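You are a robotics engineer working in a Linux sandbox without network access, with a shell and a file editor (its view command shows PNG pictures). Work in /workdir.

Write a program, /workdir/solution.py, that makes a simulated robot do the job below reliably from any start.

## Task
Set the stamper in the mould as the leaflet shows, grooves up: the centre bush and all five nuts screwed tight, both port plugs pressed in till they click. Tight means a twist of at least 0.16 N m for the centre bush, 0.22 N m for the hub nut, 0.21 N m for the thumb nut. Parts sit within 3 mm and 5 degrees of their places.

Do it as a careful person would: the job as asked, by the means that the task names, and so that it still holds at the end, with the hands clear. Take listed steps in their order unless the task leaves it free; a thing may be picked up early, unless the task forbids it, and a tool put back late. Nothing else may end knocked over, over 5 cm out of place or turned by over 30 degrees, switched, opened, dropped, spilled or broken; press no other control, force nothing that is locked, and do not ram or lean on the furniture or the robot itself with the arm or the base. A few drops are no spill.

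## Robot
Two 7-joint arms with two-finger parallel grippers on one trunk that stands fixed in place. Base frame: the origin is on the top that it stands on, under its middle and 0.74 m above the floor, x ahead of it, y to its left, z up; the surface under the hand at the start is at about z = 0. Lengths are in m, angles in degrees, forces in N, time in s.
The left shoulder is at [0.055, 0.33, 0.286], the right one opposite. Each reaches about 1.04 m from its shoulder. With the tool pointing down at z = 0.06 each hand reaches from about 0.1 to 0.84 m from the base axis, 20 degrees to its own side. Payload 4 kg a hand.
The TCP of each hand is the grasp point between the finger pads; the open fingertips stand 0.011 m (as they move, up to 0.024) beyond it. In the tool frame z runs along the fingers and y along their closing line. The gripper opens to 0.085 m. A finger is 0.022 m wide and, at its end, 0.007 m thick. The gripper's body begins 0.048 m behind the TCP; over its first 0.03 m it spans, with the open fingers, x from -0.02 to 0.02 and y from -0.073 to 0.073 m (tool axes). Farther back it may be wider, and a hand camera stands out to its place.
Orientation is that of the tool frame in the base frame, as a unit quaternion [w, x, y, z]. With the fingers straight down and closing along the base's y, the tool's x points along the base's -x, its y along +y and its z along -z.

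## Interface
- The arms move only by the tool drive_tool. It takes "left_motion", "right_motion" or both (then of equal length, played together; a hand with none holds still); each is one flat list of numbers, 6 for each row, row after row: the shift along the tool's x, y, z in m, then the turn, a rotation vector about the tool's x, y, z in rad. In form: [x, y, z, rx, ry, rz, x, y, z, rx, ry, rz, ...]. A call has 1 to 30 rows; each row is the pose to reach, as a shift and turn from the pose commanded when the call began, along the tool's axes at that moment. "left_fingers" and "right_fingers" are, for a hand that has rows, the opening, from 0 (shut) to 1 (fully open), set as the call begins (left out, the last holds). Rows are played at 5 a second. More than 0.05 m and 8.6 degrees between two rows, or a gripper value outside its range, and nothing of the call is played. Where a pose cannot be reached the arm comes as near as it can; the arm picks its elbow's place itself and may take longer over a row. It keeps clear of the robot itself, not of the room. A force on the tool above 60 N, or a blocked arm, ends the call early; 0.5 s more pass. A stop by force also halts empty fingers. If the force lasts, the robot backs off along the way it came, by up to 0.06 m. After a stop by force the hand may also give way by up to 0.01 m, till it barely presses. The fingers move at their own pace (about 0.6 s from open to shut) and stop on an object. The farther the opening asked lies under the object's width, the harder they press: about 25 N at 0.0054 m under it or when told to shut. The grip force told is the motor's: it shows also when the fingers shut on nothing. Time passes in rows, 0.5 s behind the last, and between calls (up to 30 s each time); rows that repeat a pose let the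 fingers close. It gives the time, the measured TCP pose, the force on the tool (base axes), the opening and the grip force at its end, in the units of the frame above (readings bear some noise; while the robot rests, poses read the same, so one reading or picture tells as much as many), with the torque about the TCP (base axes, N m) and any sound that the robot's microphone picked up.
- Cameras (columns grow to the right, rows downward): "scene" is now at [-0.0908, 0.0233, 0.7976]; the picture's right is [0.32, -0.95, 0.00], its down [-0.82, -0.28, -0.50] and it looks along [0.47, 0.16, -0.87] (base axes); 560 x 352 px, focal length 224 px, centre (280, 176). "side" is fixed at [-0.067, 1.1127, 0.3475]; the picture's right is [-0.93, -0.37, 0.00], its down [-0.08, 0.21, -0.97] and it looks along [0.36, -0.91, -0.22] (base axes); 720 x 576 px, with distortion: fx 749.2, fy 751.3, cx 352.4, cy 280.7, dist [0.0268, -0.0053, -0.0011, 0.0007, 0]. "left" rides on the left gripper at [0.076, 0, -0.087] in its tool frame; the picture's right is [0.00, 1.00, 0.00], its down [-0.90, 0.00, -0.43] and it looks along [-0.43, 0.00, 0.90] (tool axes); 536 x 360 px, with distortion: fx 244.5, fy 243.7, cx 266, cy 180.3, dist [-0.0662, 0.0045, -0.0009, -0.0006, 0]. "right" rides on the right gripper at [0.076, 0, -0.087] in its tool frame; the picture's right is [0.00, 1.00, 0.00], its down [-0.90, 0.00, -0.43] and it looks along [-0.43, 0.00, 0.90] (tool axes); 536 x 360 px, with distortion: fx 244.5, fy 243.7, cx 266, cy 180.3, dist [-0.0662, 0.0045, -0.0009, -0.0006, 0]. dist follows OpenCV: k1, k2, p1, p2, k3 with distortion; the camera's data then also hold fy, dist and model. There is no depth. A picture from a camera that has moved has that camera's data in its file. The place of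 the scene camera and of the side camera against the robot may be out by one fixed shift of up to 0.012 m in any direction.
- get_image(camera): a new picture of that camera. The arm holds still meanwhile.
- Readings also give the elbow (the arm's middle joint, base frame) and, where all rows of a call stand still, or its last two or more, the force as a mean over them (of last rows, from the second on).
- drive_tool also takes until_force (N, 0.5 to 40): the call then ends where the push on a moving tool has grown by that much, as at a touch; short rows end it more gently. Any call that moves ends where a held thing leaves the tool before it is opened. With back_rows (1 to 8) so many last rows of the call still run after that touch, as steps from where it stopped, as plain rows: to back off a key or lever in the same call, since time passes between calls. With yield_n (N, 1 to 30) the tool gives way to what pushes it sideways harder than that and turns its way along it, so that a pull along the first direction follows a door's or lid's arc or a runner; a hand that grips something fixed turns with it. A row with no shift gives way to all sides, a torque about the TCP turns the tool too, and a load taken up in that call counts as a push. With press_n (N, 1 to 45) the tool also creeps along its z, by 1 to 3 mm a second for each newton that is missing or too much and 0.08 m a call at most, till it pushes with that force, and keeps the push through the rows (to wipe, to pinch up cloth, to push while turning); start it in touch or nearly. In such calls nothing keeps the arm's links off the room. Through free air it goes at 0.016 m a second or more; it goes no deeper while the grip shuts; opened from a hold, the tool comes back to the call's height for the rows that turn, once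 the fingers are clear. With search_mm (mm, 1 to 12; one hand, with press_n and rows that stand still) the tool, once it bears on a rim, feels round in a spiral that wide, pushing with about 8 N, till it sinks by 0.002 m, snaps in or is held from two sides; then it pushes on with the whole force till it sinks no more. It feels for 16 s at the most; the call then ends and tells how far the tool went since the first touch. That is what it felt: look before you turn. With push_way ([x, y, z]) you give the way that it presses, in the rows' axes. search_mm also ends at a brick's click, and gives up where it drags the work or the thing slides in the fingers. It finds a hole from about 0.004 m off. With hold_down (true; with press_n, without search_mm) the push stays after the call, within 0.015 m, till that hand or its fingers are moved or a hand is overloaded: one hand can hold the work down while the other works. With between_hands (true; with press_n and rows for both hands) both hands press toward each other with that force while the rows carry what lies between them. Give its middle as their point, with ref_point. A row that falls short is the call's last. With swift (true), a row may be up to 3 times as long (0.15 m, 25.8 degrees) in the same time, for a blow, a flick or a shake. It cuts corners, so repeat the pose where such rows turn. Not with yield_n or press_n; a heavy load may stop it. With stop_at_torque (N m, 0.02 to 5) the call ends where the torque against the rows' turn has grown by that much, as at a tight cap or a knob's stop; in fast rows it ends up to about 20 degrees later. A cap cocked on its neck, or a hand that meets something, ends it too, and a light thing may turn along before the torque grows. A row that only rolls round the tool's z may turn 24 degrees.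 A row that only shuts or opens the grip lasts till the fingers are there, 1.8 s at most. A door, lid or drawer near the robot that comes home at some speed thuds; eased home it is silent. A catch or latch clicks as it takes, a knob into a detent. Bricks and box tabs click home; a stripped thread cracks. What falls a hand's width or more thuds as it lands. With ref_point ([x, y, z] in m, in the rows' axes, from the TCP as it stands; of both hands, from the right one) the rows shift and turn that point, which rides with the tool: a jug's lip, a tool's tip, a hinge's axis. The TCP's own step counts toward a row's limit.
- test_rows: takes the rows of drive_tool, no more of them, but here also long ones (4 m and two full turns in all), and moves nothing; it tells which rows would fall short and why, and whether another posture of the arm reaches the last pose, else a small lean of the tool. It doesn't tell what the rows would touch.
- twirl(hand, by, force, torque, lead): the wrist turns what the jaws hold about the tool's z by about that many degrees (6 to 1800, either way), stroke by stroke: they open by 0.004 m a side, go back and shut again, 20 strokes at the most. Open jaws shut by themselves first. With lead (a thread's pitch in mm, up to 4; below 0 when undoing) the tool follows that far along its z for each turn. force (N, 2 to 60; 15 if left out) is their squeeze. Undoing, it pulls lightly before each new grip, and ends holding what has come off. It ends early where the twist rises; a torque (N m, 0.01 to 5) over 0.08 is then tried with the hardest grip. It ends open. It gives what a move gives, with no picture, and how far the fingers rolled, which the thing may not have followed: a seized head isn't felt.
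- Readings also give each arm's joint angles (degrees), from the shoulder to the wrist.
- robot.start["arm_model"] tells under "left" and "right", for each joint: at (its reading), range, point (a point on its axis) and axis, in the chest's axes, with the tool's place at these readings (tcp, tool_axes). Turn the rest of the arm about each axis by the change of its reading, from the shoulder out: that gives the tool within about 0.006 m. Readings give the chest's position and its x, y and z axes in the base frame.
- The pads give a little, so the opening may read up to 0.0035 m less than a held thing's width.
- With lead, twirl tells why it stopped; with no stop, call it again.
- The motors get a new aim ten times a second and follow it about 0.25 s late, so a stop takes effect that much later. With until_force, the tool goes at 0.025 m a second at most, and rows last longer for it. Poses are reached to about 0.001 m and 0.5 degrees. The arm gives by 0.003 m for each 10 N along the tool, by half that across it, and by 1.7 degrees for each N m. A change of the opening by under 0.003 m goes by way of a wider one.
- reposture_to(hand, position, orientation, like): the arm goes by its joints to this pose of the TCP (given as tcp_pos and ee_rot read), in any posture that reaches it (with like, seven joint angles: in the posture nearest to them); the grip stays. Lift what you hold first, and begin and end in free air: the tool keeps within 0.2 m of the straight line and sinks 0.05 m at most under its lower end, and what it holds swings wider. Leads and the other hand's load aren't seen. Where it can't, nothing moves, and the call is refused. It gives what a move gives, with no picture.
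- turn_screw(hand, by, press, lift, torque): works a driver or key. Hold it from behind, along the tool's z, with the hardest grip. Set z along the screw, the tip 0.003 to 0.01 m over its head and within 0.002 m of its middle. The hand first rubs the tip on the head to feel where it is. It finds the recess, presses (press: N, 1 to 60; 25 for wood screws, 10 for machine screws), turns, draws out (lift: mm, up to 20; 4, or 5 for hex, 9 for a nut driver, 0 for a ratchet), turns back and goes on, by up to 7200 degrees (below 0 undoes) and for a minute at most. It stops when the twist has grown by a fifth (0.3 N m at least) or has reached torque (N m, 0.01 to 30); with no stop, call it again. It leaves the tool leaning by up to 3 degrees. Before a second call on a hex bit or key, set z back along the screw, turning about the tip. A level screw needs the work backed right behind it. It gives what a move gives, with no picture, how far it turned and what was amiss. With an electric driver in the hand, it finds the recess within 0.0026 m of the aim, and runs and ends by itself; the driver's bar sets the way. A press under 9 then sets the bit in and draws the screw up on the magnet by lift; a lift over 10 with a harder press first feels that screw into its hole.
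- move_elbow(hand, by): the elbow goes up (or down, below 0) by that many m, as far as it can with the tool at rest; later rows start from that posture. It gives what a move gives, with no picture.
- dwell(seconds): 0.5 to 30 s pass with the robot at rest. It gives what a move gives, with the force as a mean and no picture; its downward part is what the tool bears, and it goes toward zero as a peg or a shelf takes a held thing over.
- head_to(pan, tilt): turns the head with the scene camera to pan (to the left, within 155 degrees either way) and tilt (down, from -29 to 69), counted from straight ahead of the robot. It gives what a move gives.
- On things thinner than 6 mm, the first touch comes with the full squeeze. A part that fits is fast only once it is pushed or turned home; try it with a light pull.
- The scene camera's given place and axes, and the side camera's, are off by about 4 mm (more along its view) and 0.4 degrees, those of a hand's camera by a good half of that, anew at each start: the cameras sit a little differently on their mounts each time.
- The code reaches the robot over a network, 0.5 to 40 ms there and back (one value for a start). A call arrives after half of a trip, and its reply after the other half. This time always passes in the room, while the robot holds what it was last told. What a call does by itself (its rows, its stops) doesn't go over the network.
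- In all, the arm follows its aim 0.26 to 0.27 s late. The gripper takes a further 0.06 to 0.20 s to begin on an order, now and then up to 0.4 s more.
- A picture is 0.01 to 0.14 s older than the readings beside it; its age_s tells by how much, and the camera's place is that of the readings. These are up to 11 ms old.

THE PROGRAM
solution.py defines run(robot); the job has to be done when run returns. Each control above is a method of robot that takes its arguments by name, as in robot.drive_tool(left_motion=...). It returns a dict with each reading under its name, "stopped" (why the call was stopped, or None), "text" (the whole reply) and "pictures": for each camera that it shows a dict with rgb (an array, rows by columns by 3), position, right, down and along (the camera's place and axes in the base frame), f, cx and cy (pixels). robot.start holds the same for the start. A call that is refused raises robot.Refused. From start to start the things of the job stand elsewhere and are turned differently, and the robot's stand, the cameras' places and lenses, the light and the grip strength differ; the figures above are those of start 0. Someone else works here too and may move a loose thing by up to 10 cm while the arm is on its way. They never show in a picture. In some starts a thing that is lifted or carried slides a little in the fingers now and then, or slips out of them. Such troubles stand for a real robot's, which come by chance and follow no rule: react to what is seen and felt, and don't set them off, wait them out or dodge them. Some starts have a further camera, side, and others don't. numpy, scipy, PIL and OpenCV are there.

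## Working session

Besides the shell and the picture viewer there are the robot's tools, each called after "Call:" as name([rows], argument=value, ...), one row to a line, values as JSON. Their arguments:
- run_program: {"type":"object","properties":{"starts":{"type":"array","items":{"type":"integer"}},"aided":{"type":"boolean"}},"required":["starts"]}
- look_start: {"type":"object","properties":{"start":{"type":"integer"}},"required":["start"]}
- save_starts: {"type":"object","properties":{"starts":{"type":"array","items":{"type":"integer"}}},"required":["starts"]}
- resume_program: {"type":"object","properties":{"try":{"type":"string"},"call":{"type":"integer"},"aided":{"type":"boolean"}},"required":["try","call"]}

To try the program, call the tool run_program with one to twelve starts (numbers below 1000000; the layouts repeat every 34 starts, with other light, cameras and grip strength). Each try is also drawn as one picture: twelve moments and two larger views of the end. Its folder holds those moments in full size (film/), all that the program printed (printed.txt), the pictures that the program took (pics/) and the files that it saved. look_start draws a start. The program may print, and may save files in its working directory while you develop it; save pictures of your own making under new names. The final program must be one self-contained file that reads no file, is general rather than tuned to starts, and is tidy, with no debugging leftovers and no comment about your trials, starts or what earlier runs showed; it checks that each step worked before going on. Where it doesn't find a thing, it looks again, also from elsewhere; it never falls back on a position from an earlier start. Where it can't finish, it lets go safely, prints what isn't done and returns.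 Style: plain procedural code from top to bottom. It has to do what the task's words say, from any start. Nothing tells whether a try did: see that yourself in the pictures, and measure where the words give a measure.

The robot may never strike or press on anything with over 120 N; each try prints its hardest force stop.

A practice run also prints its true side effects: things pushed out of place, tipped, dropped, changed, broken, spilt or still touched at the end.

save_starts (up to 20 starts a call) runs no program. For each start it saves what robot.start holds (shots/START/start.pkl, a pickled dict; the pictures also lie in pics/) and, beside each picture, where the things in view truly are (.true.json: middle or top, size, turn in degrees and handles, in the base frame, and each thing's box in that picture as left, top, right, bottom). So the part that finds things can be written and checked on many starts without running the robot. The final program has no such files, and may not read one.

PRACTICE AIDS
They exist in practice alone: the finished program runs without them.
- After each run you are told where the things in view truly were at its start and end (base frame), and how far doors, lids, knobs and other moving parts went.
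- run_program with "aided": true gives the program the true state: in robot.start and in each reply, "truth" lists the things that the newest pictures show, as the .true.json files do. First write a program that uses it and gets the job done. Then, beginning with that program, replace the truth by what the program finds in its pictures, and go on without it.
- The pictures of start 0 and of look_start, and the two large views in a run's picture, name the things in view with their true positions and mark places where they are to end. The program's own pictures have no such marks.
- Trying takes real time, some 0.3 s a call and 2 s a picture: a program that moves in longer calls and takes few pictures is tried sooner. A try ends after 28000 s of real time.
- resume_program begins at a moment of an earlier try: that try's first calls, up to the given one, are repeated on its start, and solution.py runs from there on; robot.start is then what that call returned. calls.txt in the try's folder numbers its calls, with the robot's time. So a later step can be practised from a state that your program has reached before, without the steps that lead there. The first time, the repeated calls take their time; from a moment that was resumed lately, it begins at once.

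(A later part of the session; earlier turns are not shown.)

View /tmp/m.png

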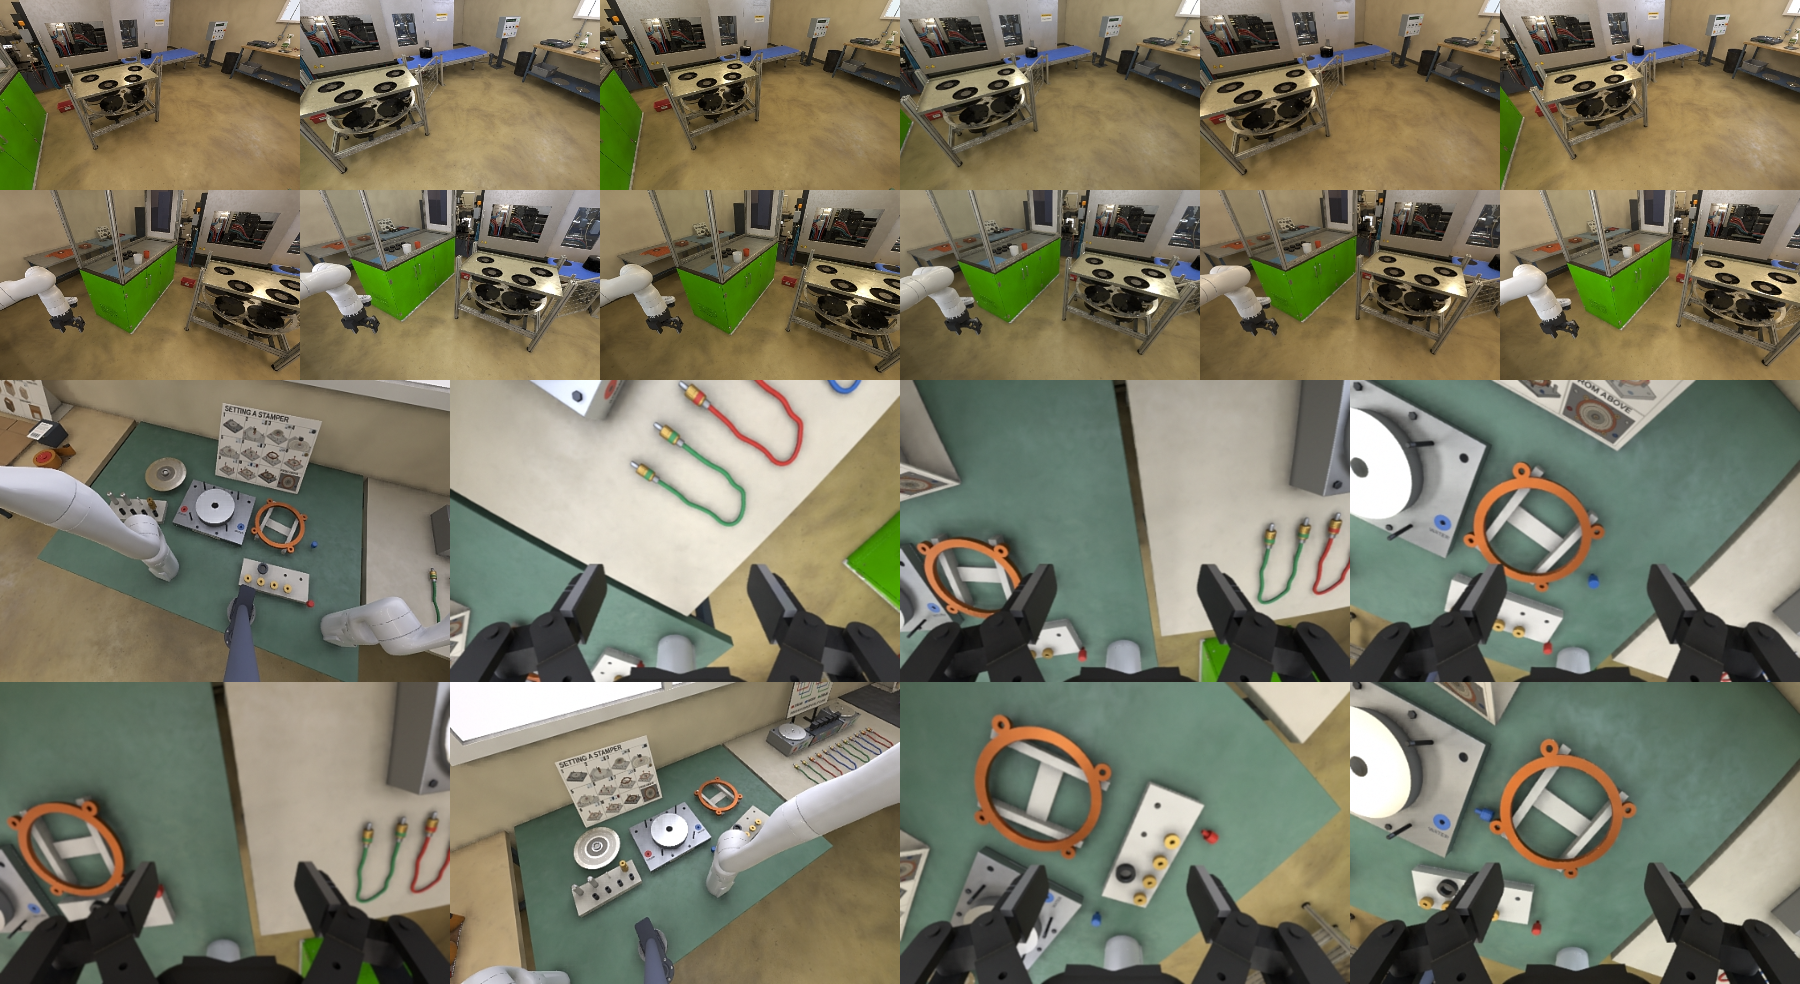

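```bash
cd /workdir; ls; cat dev/lib0.py; ls runs | tail -40
```

```text
dev
pics
runs
shots
solution.py
start0
import numpy as np, cv2, pickle, time
from scipy.spatial.transform import Rotation as Rot
S = {}
def q2R(q): return Rot.from_quat([q[1],q[2],q[3],q[0]]).as_matrix()
def R2q(R):
    q=Rot.from_matrix(R).as_quat(); return [float(q[3]),float(q[0]),float(q[1]),float(q[2])]
def init(robot):
    S['r']=robot; S['last']=robot.start; S['n']=0
    for h in ('left','right'):
        S[h]=(np.array(robot.start[h+'_tcp_pos'],float), q2R(robot.start[h+'_ee_rot']))
def Rdown(yaw=0,pitch=0):
    return Rot.from_euler('z',yaw,degrees=True).as_matrix()@Rot.from_euler('y',pitch,degrees=True).as_matrix()@np.diag([-1.,1,-1])
def move(h,p,R=None,grip=None,step=0.04,astep=8,hold=0,**kw):
    p=np.array(p,float); p0,R0=S[h]
    if R is None: R=R0
    rv=Rot.from_matrix(R0.T@R).as_rotvec()
    n=max(1,int(np.ceil(max(np.linalg.norm(p-p0)/step,np.degrees(np.linalg.norm(rv))/astep))))
    poses=[(p0+(p-p0)*k/n,R0@Rot.from_rotvec(rv*k/n).as_matrix()) for k in range(1,n+1)]+[(p,R)]*hold
    while poses:
        part,poses=poses[:30],poses[30:]
        pa,Ra=S[h]; rows=[]
        for pp,RR in part: rows+=list(Ra.T@(pp-pa))+list(Rot.from_matrix(Ra.T@RR).as_rotvec())
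        a={h+'_motion':[float(x) for x in rows]}
        if grip is not None: a[h+'_fingers']=float(grip/0.085)
        r=S['r'].drive_tool(**a,**kw); S['last']=r; S[h]=part[-1]
        if r['stopped']:
            print('STOP',r['stopped']); S[h]=(np.array(r[h+'_tcp_pos']),q2R(r[h+'_ee_rot'])); break
    return r
def snap(c,name):
    r=S['r'].get_image(camera=c); p=r['pictures'][c]
    pickle.dump((p,{k:v for k,v in r.items() if k!='pictures'}),open(name+'.pkl','wb'))
    cv2.imwrite(name+'.png',p['rgb'][:,:,::-1]); return p
def camto(h,pos,R):
    return move(h,np.array(pos)-R@np.array([0.076,0,-0.087]),R)
SH={'left':np.array([0.06,0.33]),'right':np.array([0.06,-0.33])}
def ori(az,lean=0):
    return Rot.from_euler('ZY',[az,-lean],degrees=True).as_matrix()@np.diag([1.,-1,-1])
def wrap(a): return (a+180)%360-180
def azl(R):
    az=np.degrees(np.arctan2(R[0,1],-R[1,1])); return az,np.degrees(np.arctan2(R[2,0],-R[2,2]))
def polar(h,p,R):
    w=p-0.31*R[:,2]; d=w[:2]-SH[h]; a=np.degrees(np.arctan2(d[1],d[0])); az,l=azl(R)
    return np.array([np.hypot(*d),a,p[2],wrap(az-a),l])
def unpolar(h,c):
    R=ori(c[1]+c[3],c[4]); a=np.radians(c[1])
    return np.r_[SH[h]+c[0]*np.array([np.cos(a),np.sin(a)])+0.31*R[:2,2],c[2]],R
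def rows_of(h,poses):
    pa,Ra=S[h]; rows=[]
    for pp,RR in poses: rows+=list(Ra.T@(pp-pa))+list(Rot.from_matrix(Ra.T@RR).as_rotvec())
    return [float(x) for x in rows]
def play(h,poses,grip=None,**kw):
    while poses:
        part,poses=poses[:30],poses[30:]
        a={h+'_motion':rows_of(h,part)}
        if grip is not None: a[h+'_fingers']=float(grip/0.085)
        r=S['r'].drive_tool(**a,**kw); S['last']=r; S[h]=part[-1]
        if r['stopped']:
            print('STOP',r['stopped']); S[h]=(np.array(r[h+'_tcp_pos']),q2R(r[h+'_ee_rot'])); break
    return r
def arc(h,p,R,grip=None):
    p=np.array(p,float); a,b=polar(h,*S[h]),polar(h,p,R)
    for n in range(1,200):
        P=[S[h]]+[unpolar(h,a+(b-a)*k/n) for k in range(1,n+1)]
        if all(np.linalg.norm(x[0]-y[0])<0.045 and Rot.from_matrix(x[1].T@y[1]).magnitude()<0.145 for x,y in zip(P,P[1:])): break
    return play(h,P[1:]+[(p,R)],grip)
def brief(h,r):
    return ' '.join(f"{k}={r.get(h+'_'+k)}" for k in ['tcp_pos','wrist_force','moment','finger_gap','grip_force'])+f" t={r.get('clock')}"
def extra(r):
    return [l for l in r['text'].split('\n') if not l.startswith(('left_','right_','chest','head pan','clock','left joints','right joints'))]
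MOUNT=np.array([[0,-0.9033,-0.429],[1,0,0],[0,-0.429,0.9033]]); CAM=np.array([0.076,0,-0.087])
LOG=open('log.txt','w')
def log(*a): print(*a,file=LOG,flush=True)
def play(h,poses,grip=None,**kw):
    while poses:
        part,poses=poses[:30],poses[30:]
        a={h+'_motion':rows_of(h,part)}
        if grip is not None: a[h+'_fingers']=float(grip/0.085)
        r=S['r'].drive_tool(**a,**kw); S['last']=r; S[h]=part[-1]
        if extra(r): log('   !',extra(r))
        if r['stopped'] or extra(r) or 'press_n' in kw:
            resync(h,r); break
    return r
def resync(h,r):
    R=q2R(r[h+'_ee_rot']); f=R.T@np.array(r[h+'_wrist_force']); f*=np.linalg.norm(f)>3
    if Rot.from_matrix(R.T@S[h][1]).magnitude()<0.012: R=S[h][1]
    S[h]=(np.array(r[h+'_tcp_pos'])-R@(f*[.00015,.00015,.0003]),R)
def move(h,p,R=None,grip=None,step=0.04,astep=8,hold=0,**kw):
    p=np.array(p,float); p0,R0=S[h]
    if R is None: R=R0
    rv=Rot.from_matrix(R0.T@R).as_rotvec()
    n=max(1,int(np.ceil(max(np.linalg.norm(p-p0)/step,np.degrees(np.linalg.norm(rv))/astep))))
    return play(h,[(p0+(p-p0)*k/n,R0@Rot.from_rotvec(rv*k/n).as_matrix()) for k in range(1,n+1)]+[(p,R)]*hold,grip,**kw)
def look(h,name):
    p=snap(h,name); R=Rot.from_matrix(np.array([p['right'],p['down'],p['along']]).T@MOUNT.T).as_matrix()
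    return p['position']-R@CAM,R
def exact(h,p,R,name):
    S[h]=look(h,name); return move(h,p,R,hold=1)
def truth(*names):
    r=S['r'].get_image(camera='scene')
    return [(t['name'],t['centre'],t['yaw'],t['tilt']) for t in r['truth'] if t['name'] in names]
def fing(h,g): return move(h,S[h][0],grip=g,hold=1)
def dz(h,d,**kw): return move(h,S[h][0]+[0,0,d],**kw)
def aim(h,p,psi=0,lean=0):
    d=np.array(p[:2])-SH[h]; return ori(np.degrees(np.arctan2(d[1],d[0]))+psi,lean)
def resync(h,r):
    R=q2R(r[h+'_ee_rot']); f=R.T@np.array(r[h+'_wrist_force']); f*=np.linalg.norm(f)>3
    if Rot.from_matrix(R.T@S[h][1]).magnitude()<0.012: R=S[h][1]
    p=np.array(r[h+'_tcp_pos'])-R@(f*[.00015,.00015,.0003])
    if r['stopped'] and "row's line" in r['stopped']: p[:2]=S[h][0][:2]
    S[h]=(p,R)
def other(r): return {k:v for k,v in r.items() if not k.startswith(('left_','right_','left joints','right joints','chest','head','truth','text','pictures','clock'))}
def twirl(h,name,**kw):
    t=time.time(); r=S['r'].twirl(hand=h,**kw); log('twirl',kw,round(time.time()-t),brief(h,r),r[h+'_joint angles'][6],other(r),truth(name)); resync(h,r); return r
def fetch(h,name,p,z,R,op,g=0):
    p=np.array([p[0],p[1],0]); arc(h,p+[0,0,0.16],R,grip=op); move(h,p+[0,0,z+0.03]); look(h,name[:8]+'0'); move(h,p+[0,0,z],step=0.003,hold=1)
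    r=fing(h,g); log('grip',brief(h,r),truth(name)); dz(h,0.03,step=0.005); r=move(h,p+[0,0,0.19]); log('lift',brief(h,r),truth(name))
def bring(h,name,p,z,R,d):
    p=np.array([p[0],p[1],0]); arc(h,p+[0,0,0.19],R); move(h,p+[0,0,z+0.015]); r=move(h,p+[0,0,z],step=0.002,hold=1); look(h,name[:8]+'1'); log('over',brief(h,r),truth(name))
    r=dz(h,-d,step=0.002,until_force=5); log('down',brief(h,r),truth(name)); look(h,name[:8]+'2'); return r
M=np.array([0.3594,0.0297,0])
def init(robot):
    S['r']=robot
    for h in ('left','right'): S[h]=look(h,'x'); S[h]=(S[h][0],ori(*np.round(np.array(azl(S[h][1]))/[.01,5])*[.01,5]))
def search(h,name,n=10,mm=3):
    t=time.time(); r=play(h,[S[h]]*2,press_n=n,search_mm=mm); log('search',round(time.time()-t),brief(h,r),truth(name)); return r
def leave(h,name,op):
    r=fing(h,op); dz(h,0.03,step=0.005); look(h,name[:8]+'3'); r=move(h,[*S[h][0][:2],0.19]); log('left',brief(h,r),truth(name))
def truth(*names):
    r=S['r'].get_image(camera='scene')
    T=[t for t in r['truth'] if t['name'] in names]
    return [(t['centre'],t['yaw'],t['tilt']) for t in T if len(T)==1 or np.hypot(*(np.array(t['centre'][:2])-S[S['h']][0][:2]))<0.03]
def extra(r):
    return [l for l in r['text'].split('\n') if not l.startswith(('left_','right_','chest','head pan','clock','left joints','right joints','stops so'))]
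003_start1
004_start1
005_start1
005_start19
006_start1
007_start1
008_start1
009_start1
010_start1
011_start1
012_start1
013_start1
014_start0
014_start15
014_start2
014_start20
014_start25
014_start26
014_start3
014_start32
014_start4
014_start6
014_start7
014_start9
```

```bash
cd /workdir; cat dev/geo.py; cat dev/fit0.py; cat dev/ba0.py; cat dev/mont.py; cat dev/show.sh; cat solution.py | tail -80
```

```text
import numpy as np, cv2, pickle, json
def load(f):
    if f.endswith('.pkl'):
        return pickle.load(open(f,'rb'))[0]
    p=json.load(open(f.replace('.png','.json'))); p={k:(np.array(v) if isinstance(v,list) else v) for k,v in p.items()}
    p['rgb']=cv2.imread(f)[:,:,::-1].copy(); return p
def KD(p): return np.array([[p['f'],0,p['cx']],[0,p.get('fy',p['f']),p['cy']],[0,0,1.]]), np.array(p.get('dist',np.zeros(5)),float)
def Rc(p): return np.array([p['right'],p['down'],p['along']]).T
def ray(p,uv):
    K,D=KD(p); n=cv2.undistortPoints(np.array(uv,float).reshape(-1,1,2),K,D).reshape(-1,2)
    d=np.c_[n,np.ones(len(n))]@Rc(p).T; return d/np.linalg.norm(d,axis=1)[:,None]
def onz(p,uv,z):
    d=ray(p,uv); return p['position']+d*((z-p['position'][2])/d[:,2])[:,None]
def proj(p,X):
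    K,D=KD(p); c=(np.array(X,float).reshape(-1,3)-p['position'])@Rc(p)
    return cv2.projectPoints(c,np.zeros(3),np.zeros(3),K,D)[0].reshape(-1,2)
def tri(obs):
    A=np.zeros((3,3));b=np.zeros(3)
    for p,uv in obs:
        d=ray(p,uv)[0]; M=np.eye(3)-np.outer(d,d); A+=M; b+=M@p['position']
    X=np.linalg.solve(A,b); return X,[np.round(proj(p,X)[0]-uv,1) for p,uv in obs]
import sys; sys.path.insert(0,'/workdir/dev')
from geo import *
from scipy.spatial.transform import Rotation as Rot
from scipy.optimize import least_squares
np.set_printoptions(precision=2,suppress=True,linewidth=200)
def pj(p,X,pos,R):
    c=(X-pos)@R; x,y=c[:,0]/c[:,2],c[:,1]/c[:,2]; k1,k2,p1,p2,k3=p.get('dist',np.zeros(5)); r=x*x+y*y; g=1+r*(k1+r*k2)
    return np.c_[p['f']*(x*g+2*p1*x*y+p2*(r+2*x*x))+p['cx'],p.get('fy',p['f'])*(y*g+p1*(r+2*y*y)+2*p2*x*y)+p['cy']]
def circ(c,r,n=24):
    a=np.arange(n)*2*np.pi/n; N=np.c_[np.cos(a),np.sin(a),0*a]
    return np.c_[np.array(c)+r*N,np.c_[-N[:,1],N[:,0],0*a]]
def line(a,b,n=10):
    a,b=np.array(a,float),np.array(b,float); t=(np.arange(n)+.5)/n
    return np.c_[a+(b-a)*t[:,None],np.tile((b-a)/np.linalg.norm(b-a),(n,1))]
MASK=np.ones((360,536),np.uint8); cv2.fillPoly(MASK,[np.array([(0,300),(45,265),(100,255),(160,203),(195,203),(197,270),(190,310),(345,310),(337,270),(339,203),(375,203),(440,255),(495,265),(536,300),(536,360),(0,360)])],0)
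MASK[:4]=0;MASK[:,:4]=0;MASK[:,-4:]=0
def measure(p,E,pos,R,rng):
    if 'g' not in p: p['g']=cv2.GaussianBlur(p['rgb'].astype(np.float32),(0,0),0.7)
    uv=pj(p,E[:,:3],pos,R); t=pj(p,E[:,:3]+1e-4*E[:,3:6],pos,R)-uv; t/=np.linalg.norm(t,axis=1)[:,None]; n=np.c_[t[:,1],-t[:,0]]
    s=np.arange(-rng-.5,rng+.51,.25); m=(uv[:,None]+n[:,None]*s[None,:,None]).astype(np.float32)
    v=cv2.remap(p['g'],m[...,0],m[...,1],cv2.INTER_CUBIC); g=np.linalg.norm(v[:,4:]-v[:,:-4],axis=2); s=s[2:-2]
    k=np.argmax(g,1); ok=(k>0)&(k<len(s)-1); k=np.clip(k,1,len(s)-2); i=np.arange(len(k))
    a,b,c=g[i,k-1],g[i,k],g[i,k+1]; off=s[k]+.25*.5*(a-c)/np.minimum(a-2*b+c,-1e-6)
    ok&=(b>8)&(MASK[np.clip(uv[:,1],0,359).astype(int),np.clip(uv[:,0],0,535).astype(int)]>0)
    return uv+n*off[:,None],n,ok
from fit0 import *
names='x y yaw zt zp portx porty rdisc rport pilx pily rpil rhole rplat hx hy'.split()
def model(g):
    x,y,yaw,zt,zp,px,py,rd,rp,qx,qy,rq,rh,rpl,hx,hy=g/1000
    E=[circ((px,s*py,zt),rd) for s in(1,-1)]+[circ((px,s*py,zt),rp,10) for s in(1,-1)]+[circ((qx,s*qy,zt),rq,16) for s in(1,-1)]+[circ((0,0,zp),rh),circ((0,0,zp),rpl,40)]
    E+=[line((s*hx,-hy,zt),(s*hx,hy,zt),16) for s in(1,-1)]+[line((-hx,s*hy,zt),(hx,s*hy,zt),16) for s in(1,-1)]
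    E=np.vstack(E); R=Rot.from_euler('z',yaw).as_matrix()
    return np.c_[E[:,:3]@R.T+[x,y,0],E[:,3:]@R.T]
d=sys.argv[1]
for h in('left','right'):
    P=[load(f'{d}/{h}{k}.pkl') for k in range(8)]
    g=np.array([float(sys.argv[2]),float(sys.argv[3]),float(sys.argv[4]),26,56,-45,135,16,4.5,85,133,7.5,15.5,85,120,160]+[0]*6+[0]*24,float)
    def cam(g,k):
        p=P[k]; R=Rc(p); return p['position']+R@g[16:19]/1000+g[22+3*k:25+3*k]/1000,R@Rot.from_rotvec(g[19:22]/1000).as_matrix()
    for rng,free in[(10,[0,1,2]),(8,[0,1,2]),(5,[0,1,2,*range(16,22)]),(3,range(22)),(2,range(22)),(1.5,range(22)),(1.5,range(22,46))]:
        free=list(free); E=model(g[:16]); M=[measure(p,E,*cam(g,k),rng) for k,p in enumerate(P)]
        def res(v):
            gg=g.copy(); gg[free]=v; E=model(gg[:16])
            return np.concatenate([((pj(p,E[:,:3],*cam(gg,k))-m[0])*m[1]).sum(1)[m[2]] for k,(p,m) in enumerate(zip(P,M))])
        o=least_squares(res,g[free],loss='cauchy',f_scale=rng/5); g[free]=o.x
        if rng<2: print(rng,len(o.fun),np.median(abs(o.fun)).round(3))
    print(h,' '.join(f'{a}={b:.2f}' for a,b in zip(names,g)),g[16:22]); print(g[22:].reshape(-1,3).T)
import sys
from PIL import Image
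# usage: mont.py out cols scale files...
out,cols,sc=sys.argv[1],int(sys.argv[2]),float(sys.argv[3]); fs=sys.argv[4:]
ims=[Image.open(f).convert('RGB') for f in fs]
w,h=int(max(i.width for i in ims)*sc),int(max(i.height for i in ims)*sc)
W=Image.new('RGB',(w*cols,h*((len(ims)+cols-1)//cols)))
for k,i in enumerate(ims): W.paste(i.resize((int(i.width*sc),int(i.height*sc)),Image.LANCZOS),(w*(k%cols),h*(k//cols)))
W.save(out)
d=$(ls -d /workdir/runs/* | tail -1); cat $d/log.txt | sed 's/the force on the tool changed.*//; s/wrist_force/F/; s/tcp_pos=//; s/finger_gap/gap/; s/grip_force=[0-9.]*//; s/; the commanded pose is now the measured one//; s/it sank and bears again, or is held from two sides/SANK/; s/moment=/M/; s/tool went since the first touch/went/'; date
    if Rot.from_matrix(R.T@S[h][1]).magnitude()<0.012: R=S[h][1]
    S[h]=(np.array(r[h+'_tcp_pos'])-R@(f*[.00015,.00015,.0003]),R)
def move(h,p,R=None,grip=None,step=0.04,astep=8,hold=0,**kw):
    p=np.array(p,float); p0,R0=S[h]
    if R is None: R=R0
    rv=Rot.from_matrix(R0.T@R).as_rotvec()
    n=max(1,int(np.ceil(max(np.linalg.norm(p-p0)/step,np.degrees(np.linalg.norm(rv))/astep))))
    return play(h,[(p0+(p-p0)*k/n,R0@Rot.from_rotvec(rv*k/n).as_matrix()) for k in range(1,n+1)]+[(p,R)]*hold,grip,**kw)
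def look(h,name):
    p=snap(h,name); R=Rot.from_matrix(np.array([p['right'],p['down'],p['along']]).T@MOUNT.T).as_matrix()
    return p['position']-R@CAM,R
def exact(h,p,R,name):
    S[h]=look(h,name); return move(h,p,R,hold=1)
def truth(*names):
    r=S['r'].get_image(camera='scene')
    return [(t['name'],t['centre'],t['yaw'],t['tilt']) for t in r['truth'] if t['name'] in names]
def fing(h,g): return move(h,S[h][0],grip=g,hold=1)
def dz(h,d,**kw): return move(h,S[h][0]+[0,0,d],**kw)
def aim(h,p,psi=0,lean=0):
    d=np.array(p[:2])-SH[h]; return ori(np.degrees(np.arctan2(d[1],d[0]))+psi,lean)
def resync(h,r):
    R=q2R(r[h+'_ee_rot']); f=R.T@np.array(r[h+'_wrist_force']); f*=np.linalg.norm(f)>3
    if Rot.from_matrix(R.T@S[h][1]).magnitude()<0.012: R=S[h][1]
    p=np.array(r[h+'_tcp_pos'])-R@(f*[.00015,.00015,.0003])
    if r['stopped'] and "row's line" in r['stopped']: p[:2]=S[h][0][:2]
    S[h]=(p,R)
def other(r): return {k:v for k,v in r.items() if not k.startswith(('left_','right_','left joints','right joints','chest','head','truth','text','pictures','clock'))}
def twirl(h,name,**kw):
    t=time.time(); r=S['r'].twirl(hand=h,**kw); log('twirl',kw,round(time.time()-t),brief(h,r),r[h+'_joint angles'][6],other(r),truth(name)); resync(h,r); return r
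def fetch(h,name,p,z,R,op,g=0):
    p=np.array([p[0],p[1],0]); arc(h,p+[0,0,0.16],R,grip=op); move(h,p+[0,0,z+0.03]); look(h,name[:8]+'0'); move(h,p+[0,0,z],step=0.003,hold=1)
    r=fing(h,g); log('grip',brief(h,r),truth(name)); dz(h,0.03,step=0.005); r=move(h,p+[0,0,0.19]); log('lift',brief(h,r),truth(name))
def bring(h,name,p,z,R,d):
    p=np.array([p[0],p[1],0]); arc(h,p+[0,0,0.19],R); move(h,p+[0,0,z+0.015]); r=move(h,p+[0,0,z],step=0.002,hold=1); look(h,name[:8]+'1'); log('over',brief(h,r),truth(name))
    r=dz(h,-d,step=0.002,until_force=5); log('down',brief(h,r),truth(name)); look(h,name[:8]+'2'); return r
M=np.array([0.3594,0.0297,0])
def init(robot):
    S['r']=robot
    for h in ('left','right'): S[h]=look(h,'x'); S[h]=(S[h][0],ori(*np.round(np.array(azl(S[h][1]))/[.01,5])*[.01,5]))
def search(h,name,n=10,mm=3):
    t=time.time(); r=play(h,[S[h]]*2,press_n=n,search_mm=mm); log('search',round(time.time()-t),brief(h,r),truth(name)); return r
def leave(h,name,op):
    r=fing(h,op); dz(h,0.03,step=0.005); look(h,name[:8]+'3'); r=move(h,[*S[h][0][:2],0.19]); log('left',brief(h,r),truth(name))
def truth(*names):
    r=S['r'].get_image(camera='scene')
    T=[t for t in r['truth'] if t['name'] in names]
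    return [(t['centre'],t['yaw'],t['tilt']) for t in T if len(T)==1 or np.hypot(*(np.array(t['centre'][:2])-S[S['h']][0][:2]))<0.03]
def extra(r):
    return [l for l in r['text'].split('\n') if not l.startswith(('left_','right_','chest','head pan','clock','left joints','right joints','stops so'))]
def run(robot):
    t0=time.time(); init(robot)
    T0=robot.start['truth']; T={t['name']:t for t in T0}
    m=(np.array(T['nickel stamper']['centre'])+T['clamp ring']['centre'])/2; m[0]=0.37
    def park(h): return arc(h,*unpolar(h,np.array([0.5,150*(1 if h=='left' else -1),0.3,0,0])))
    for h in SH: arc(h,*unpolar(h,np.array([0.42,100*(1 if h=='left' else -1),0.32,0,0])))
    snap('scene','scene')
    for h in SH:
        sg=1 if h=='left' else -1
        for k,(r_,a,psi) in enumerate([(0.45,55,0),(0.47,10,0),(0.5,-30,0)]):
            arc(h,*unpolar(h,np.array([r_,a*sg,0.28,psi,0]))); snap(h,f's{h}{k}')
        d=m[:2]-SH[h]; a=np.degrees(np.arctan2(d[1],d[0]))
        for k,psi in enumerate([-110,0,110]):
            R=ori(a+psi); c=polar(h,np.array([m[0],m[1],0.16])-0.01*R[:,0],R); c[0]=np.clip(c[0],0.27,0.68)
            arc(h,*unpolar(h,c)); snap(h,f'{h}{k}')
        park(h)
    snap('scene','scene1')
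    def rel(h,i):
        r=robot.get_image(camera=h); p=r['pictures'][h]; R=Rot.from_matrix(np.array([p['right'],p['down'],p['along']]).T@MOUNT.T).as_matrix(); t=r['truth'][i]
        return (*[int(round(v)) for v in R.T@(t['centre']-(p['position']-R@CAM))*1000],t['tilt'])
    for i,z,op in[(2,0.0705,0.06),(0,0.095,0.04)]:
        now=robot.get_image(camera='scene')['truth']
        log('moved',[(a['name'],a['centre'],b['centre']) for a,b in zip(T0,now) if np.linalg.norm(np.subtract(a['centre'],b['centre']))>0.002])
        p=np.array(now[i]['centre']); n=now[i]['name']; h=S['h']='left'
        d=np.linalg.norm(p[:2]-SH[h]); R=aim(h,p,0,-max(0,np.degrees(np.arcsin((0.275-d)/0.31))))
        arc(h,[p[0],p[1],0.25],R); fetch(h,n,p,z,R,op); L=[rel(h,i)]
        for k in range(3):
            arc(h,[0.42,0.12,0.17],R); L.append(rel(h,i)); arc(h,[p[0],p[1],0.17],R); L.append(rel(h,i))
        log(L); bring(h,n,p,z+0.025,R,0.027); leave(h,n,op)
    robot.head_to(pan=150,tilt=35); snap('scene','backl'); robot.head_to(pan=-150,tilt=35); snap('scene','backr')
    log('real',time.time()-t0)
```

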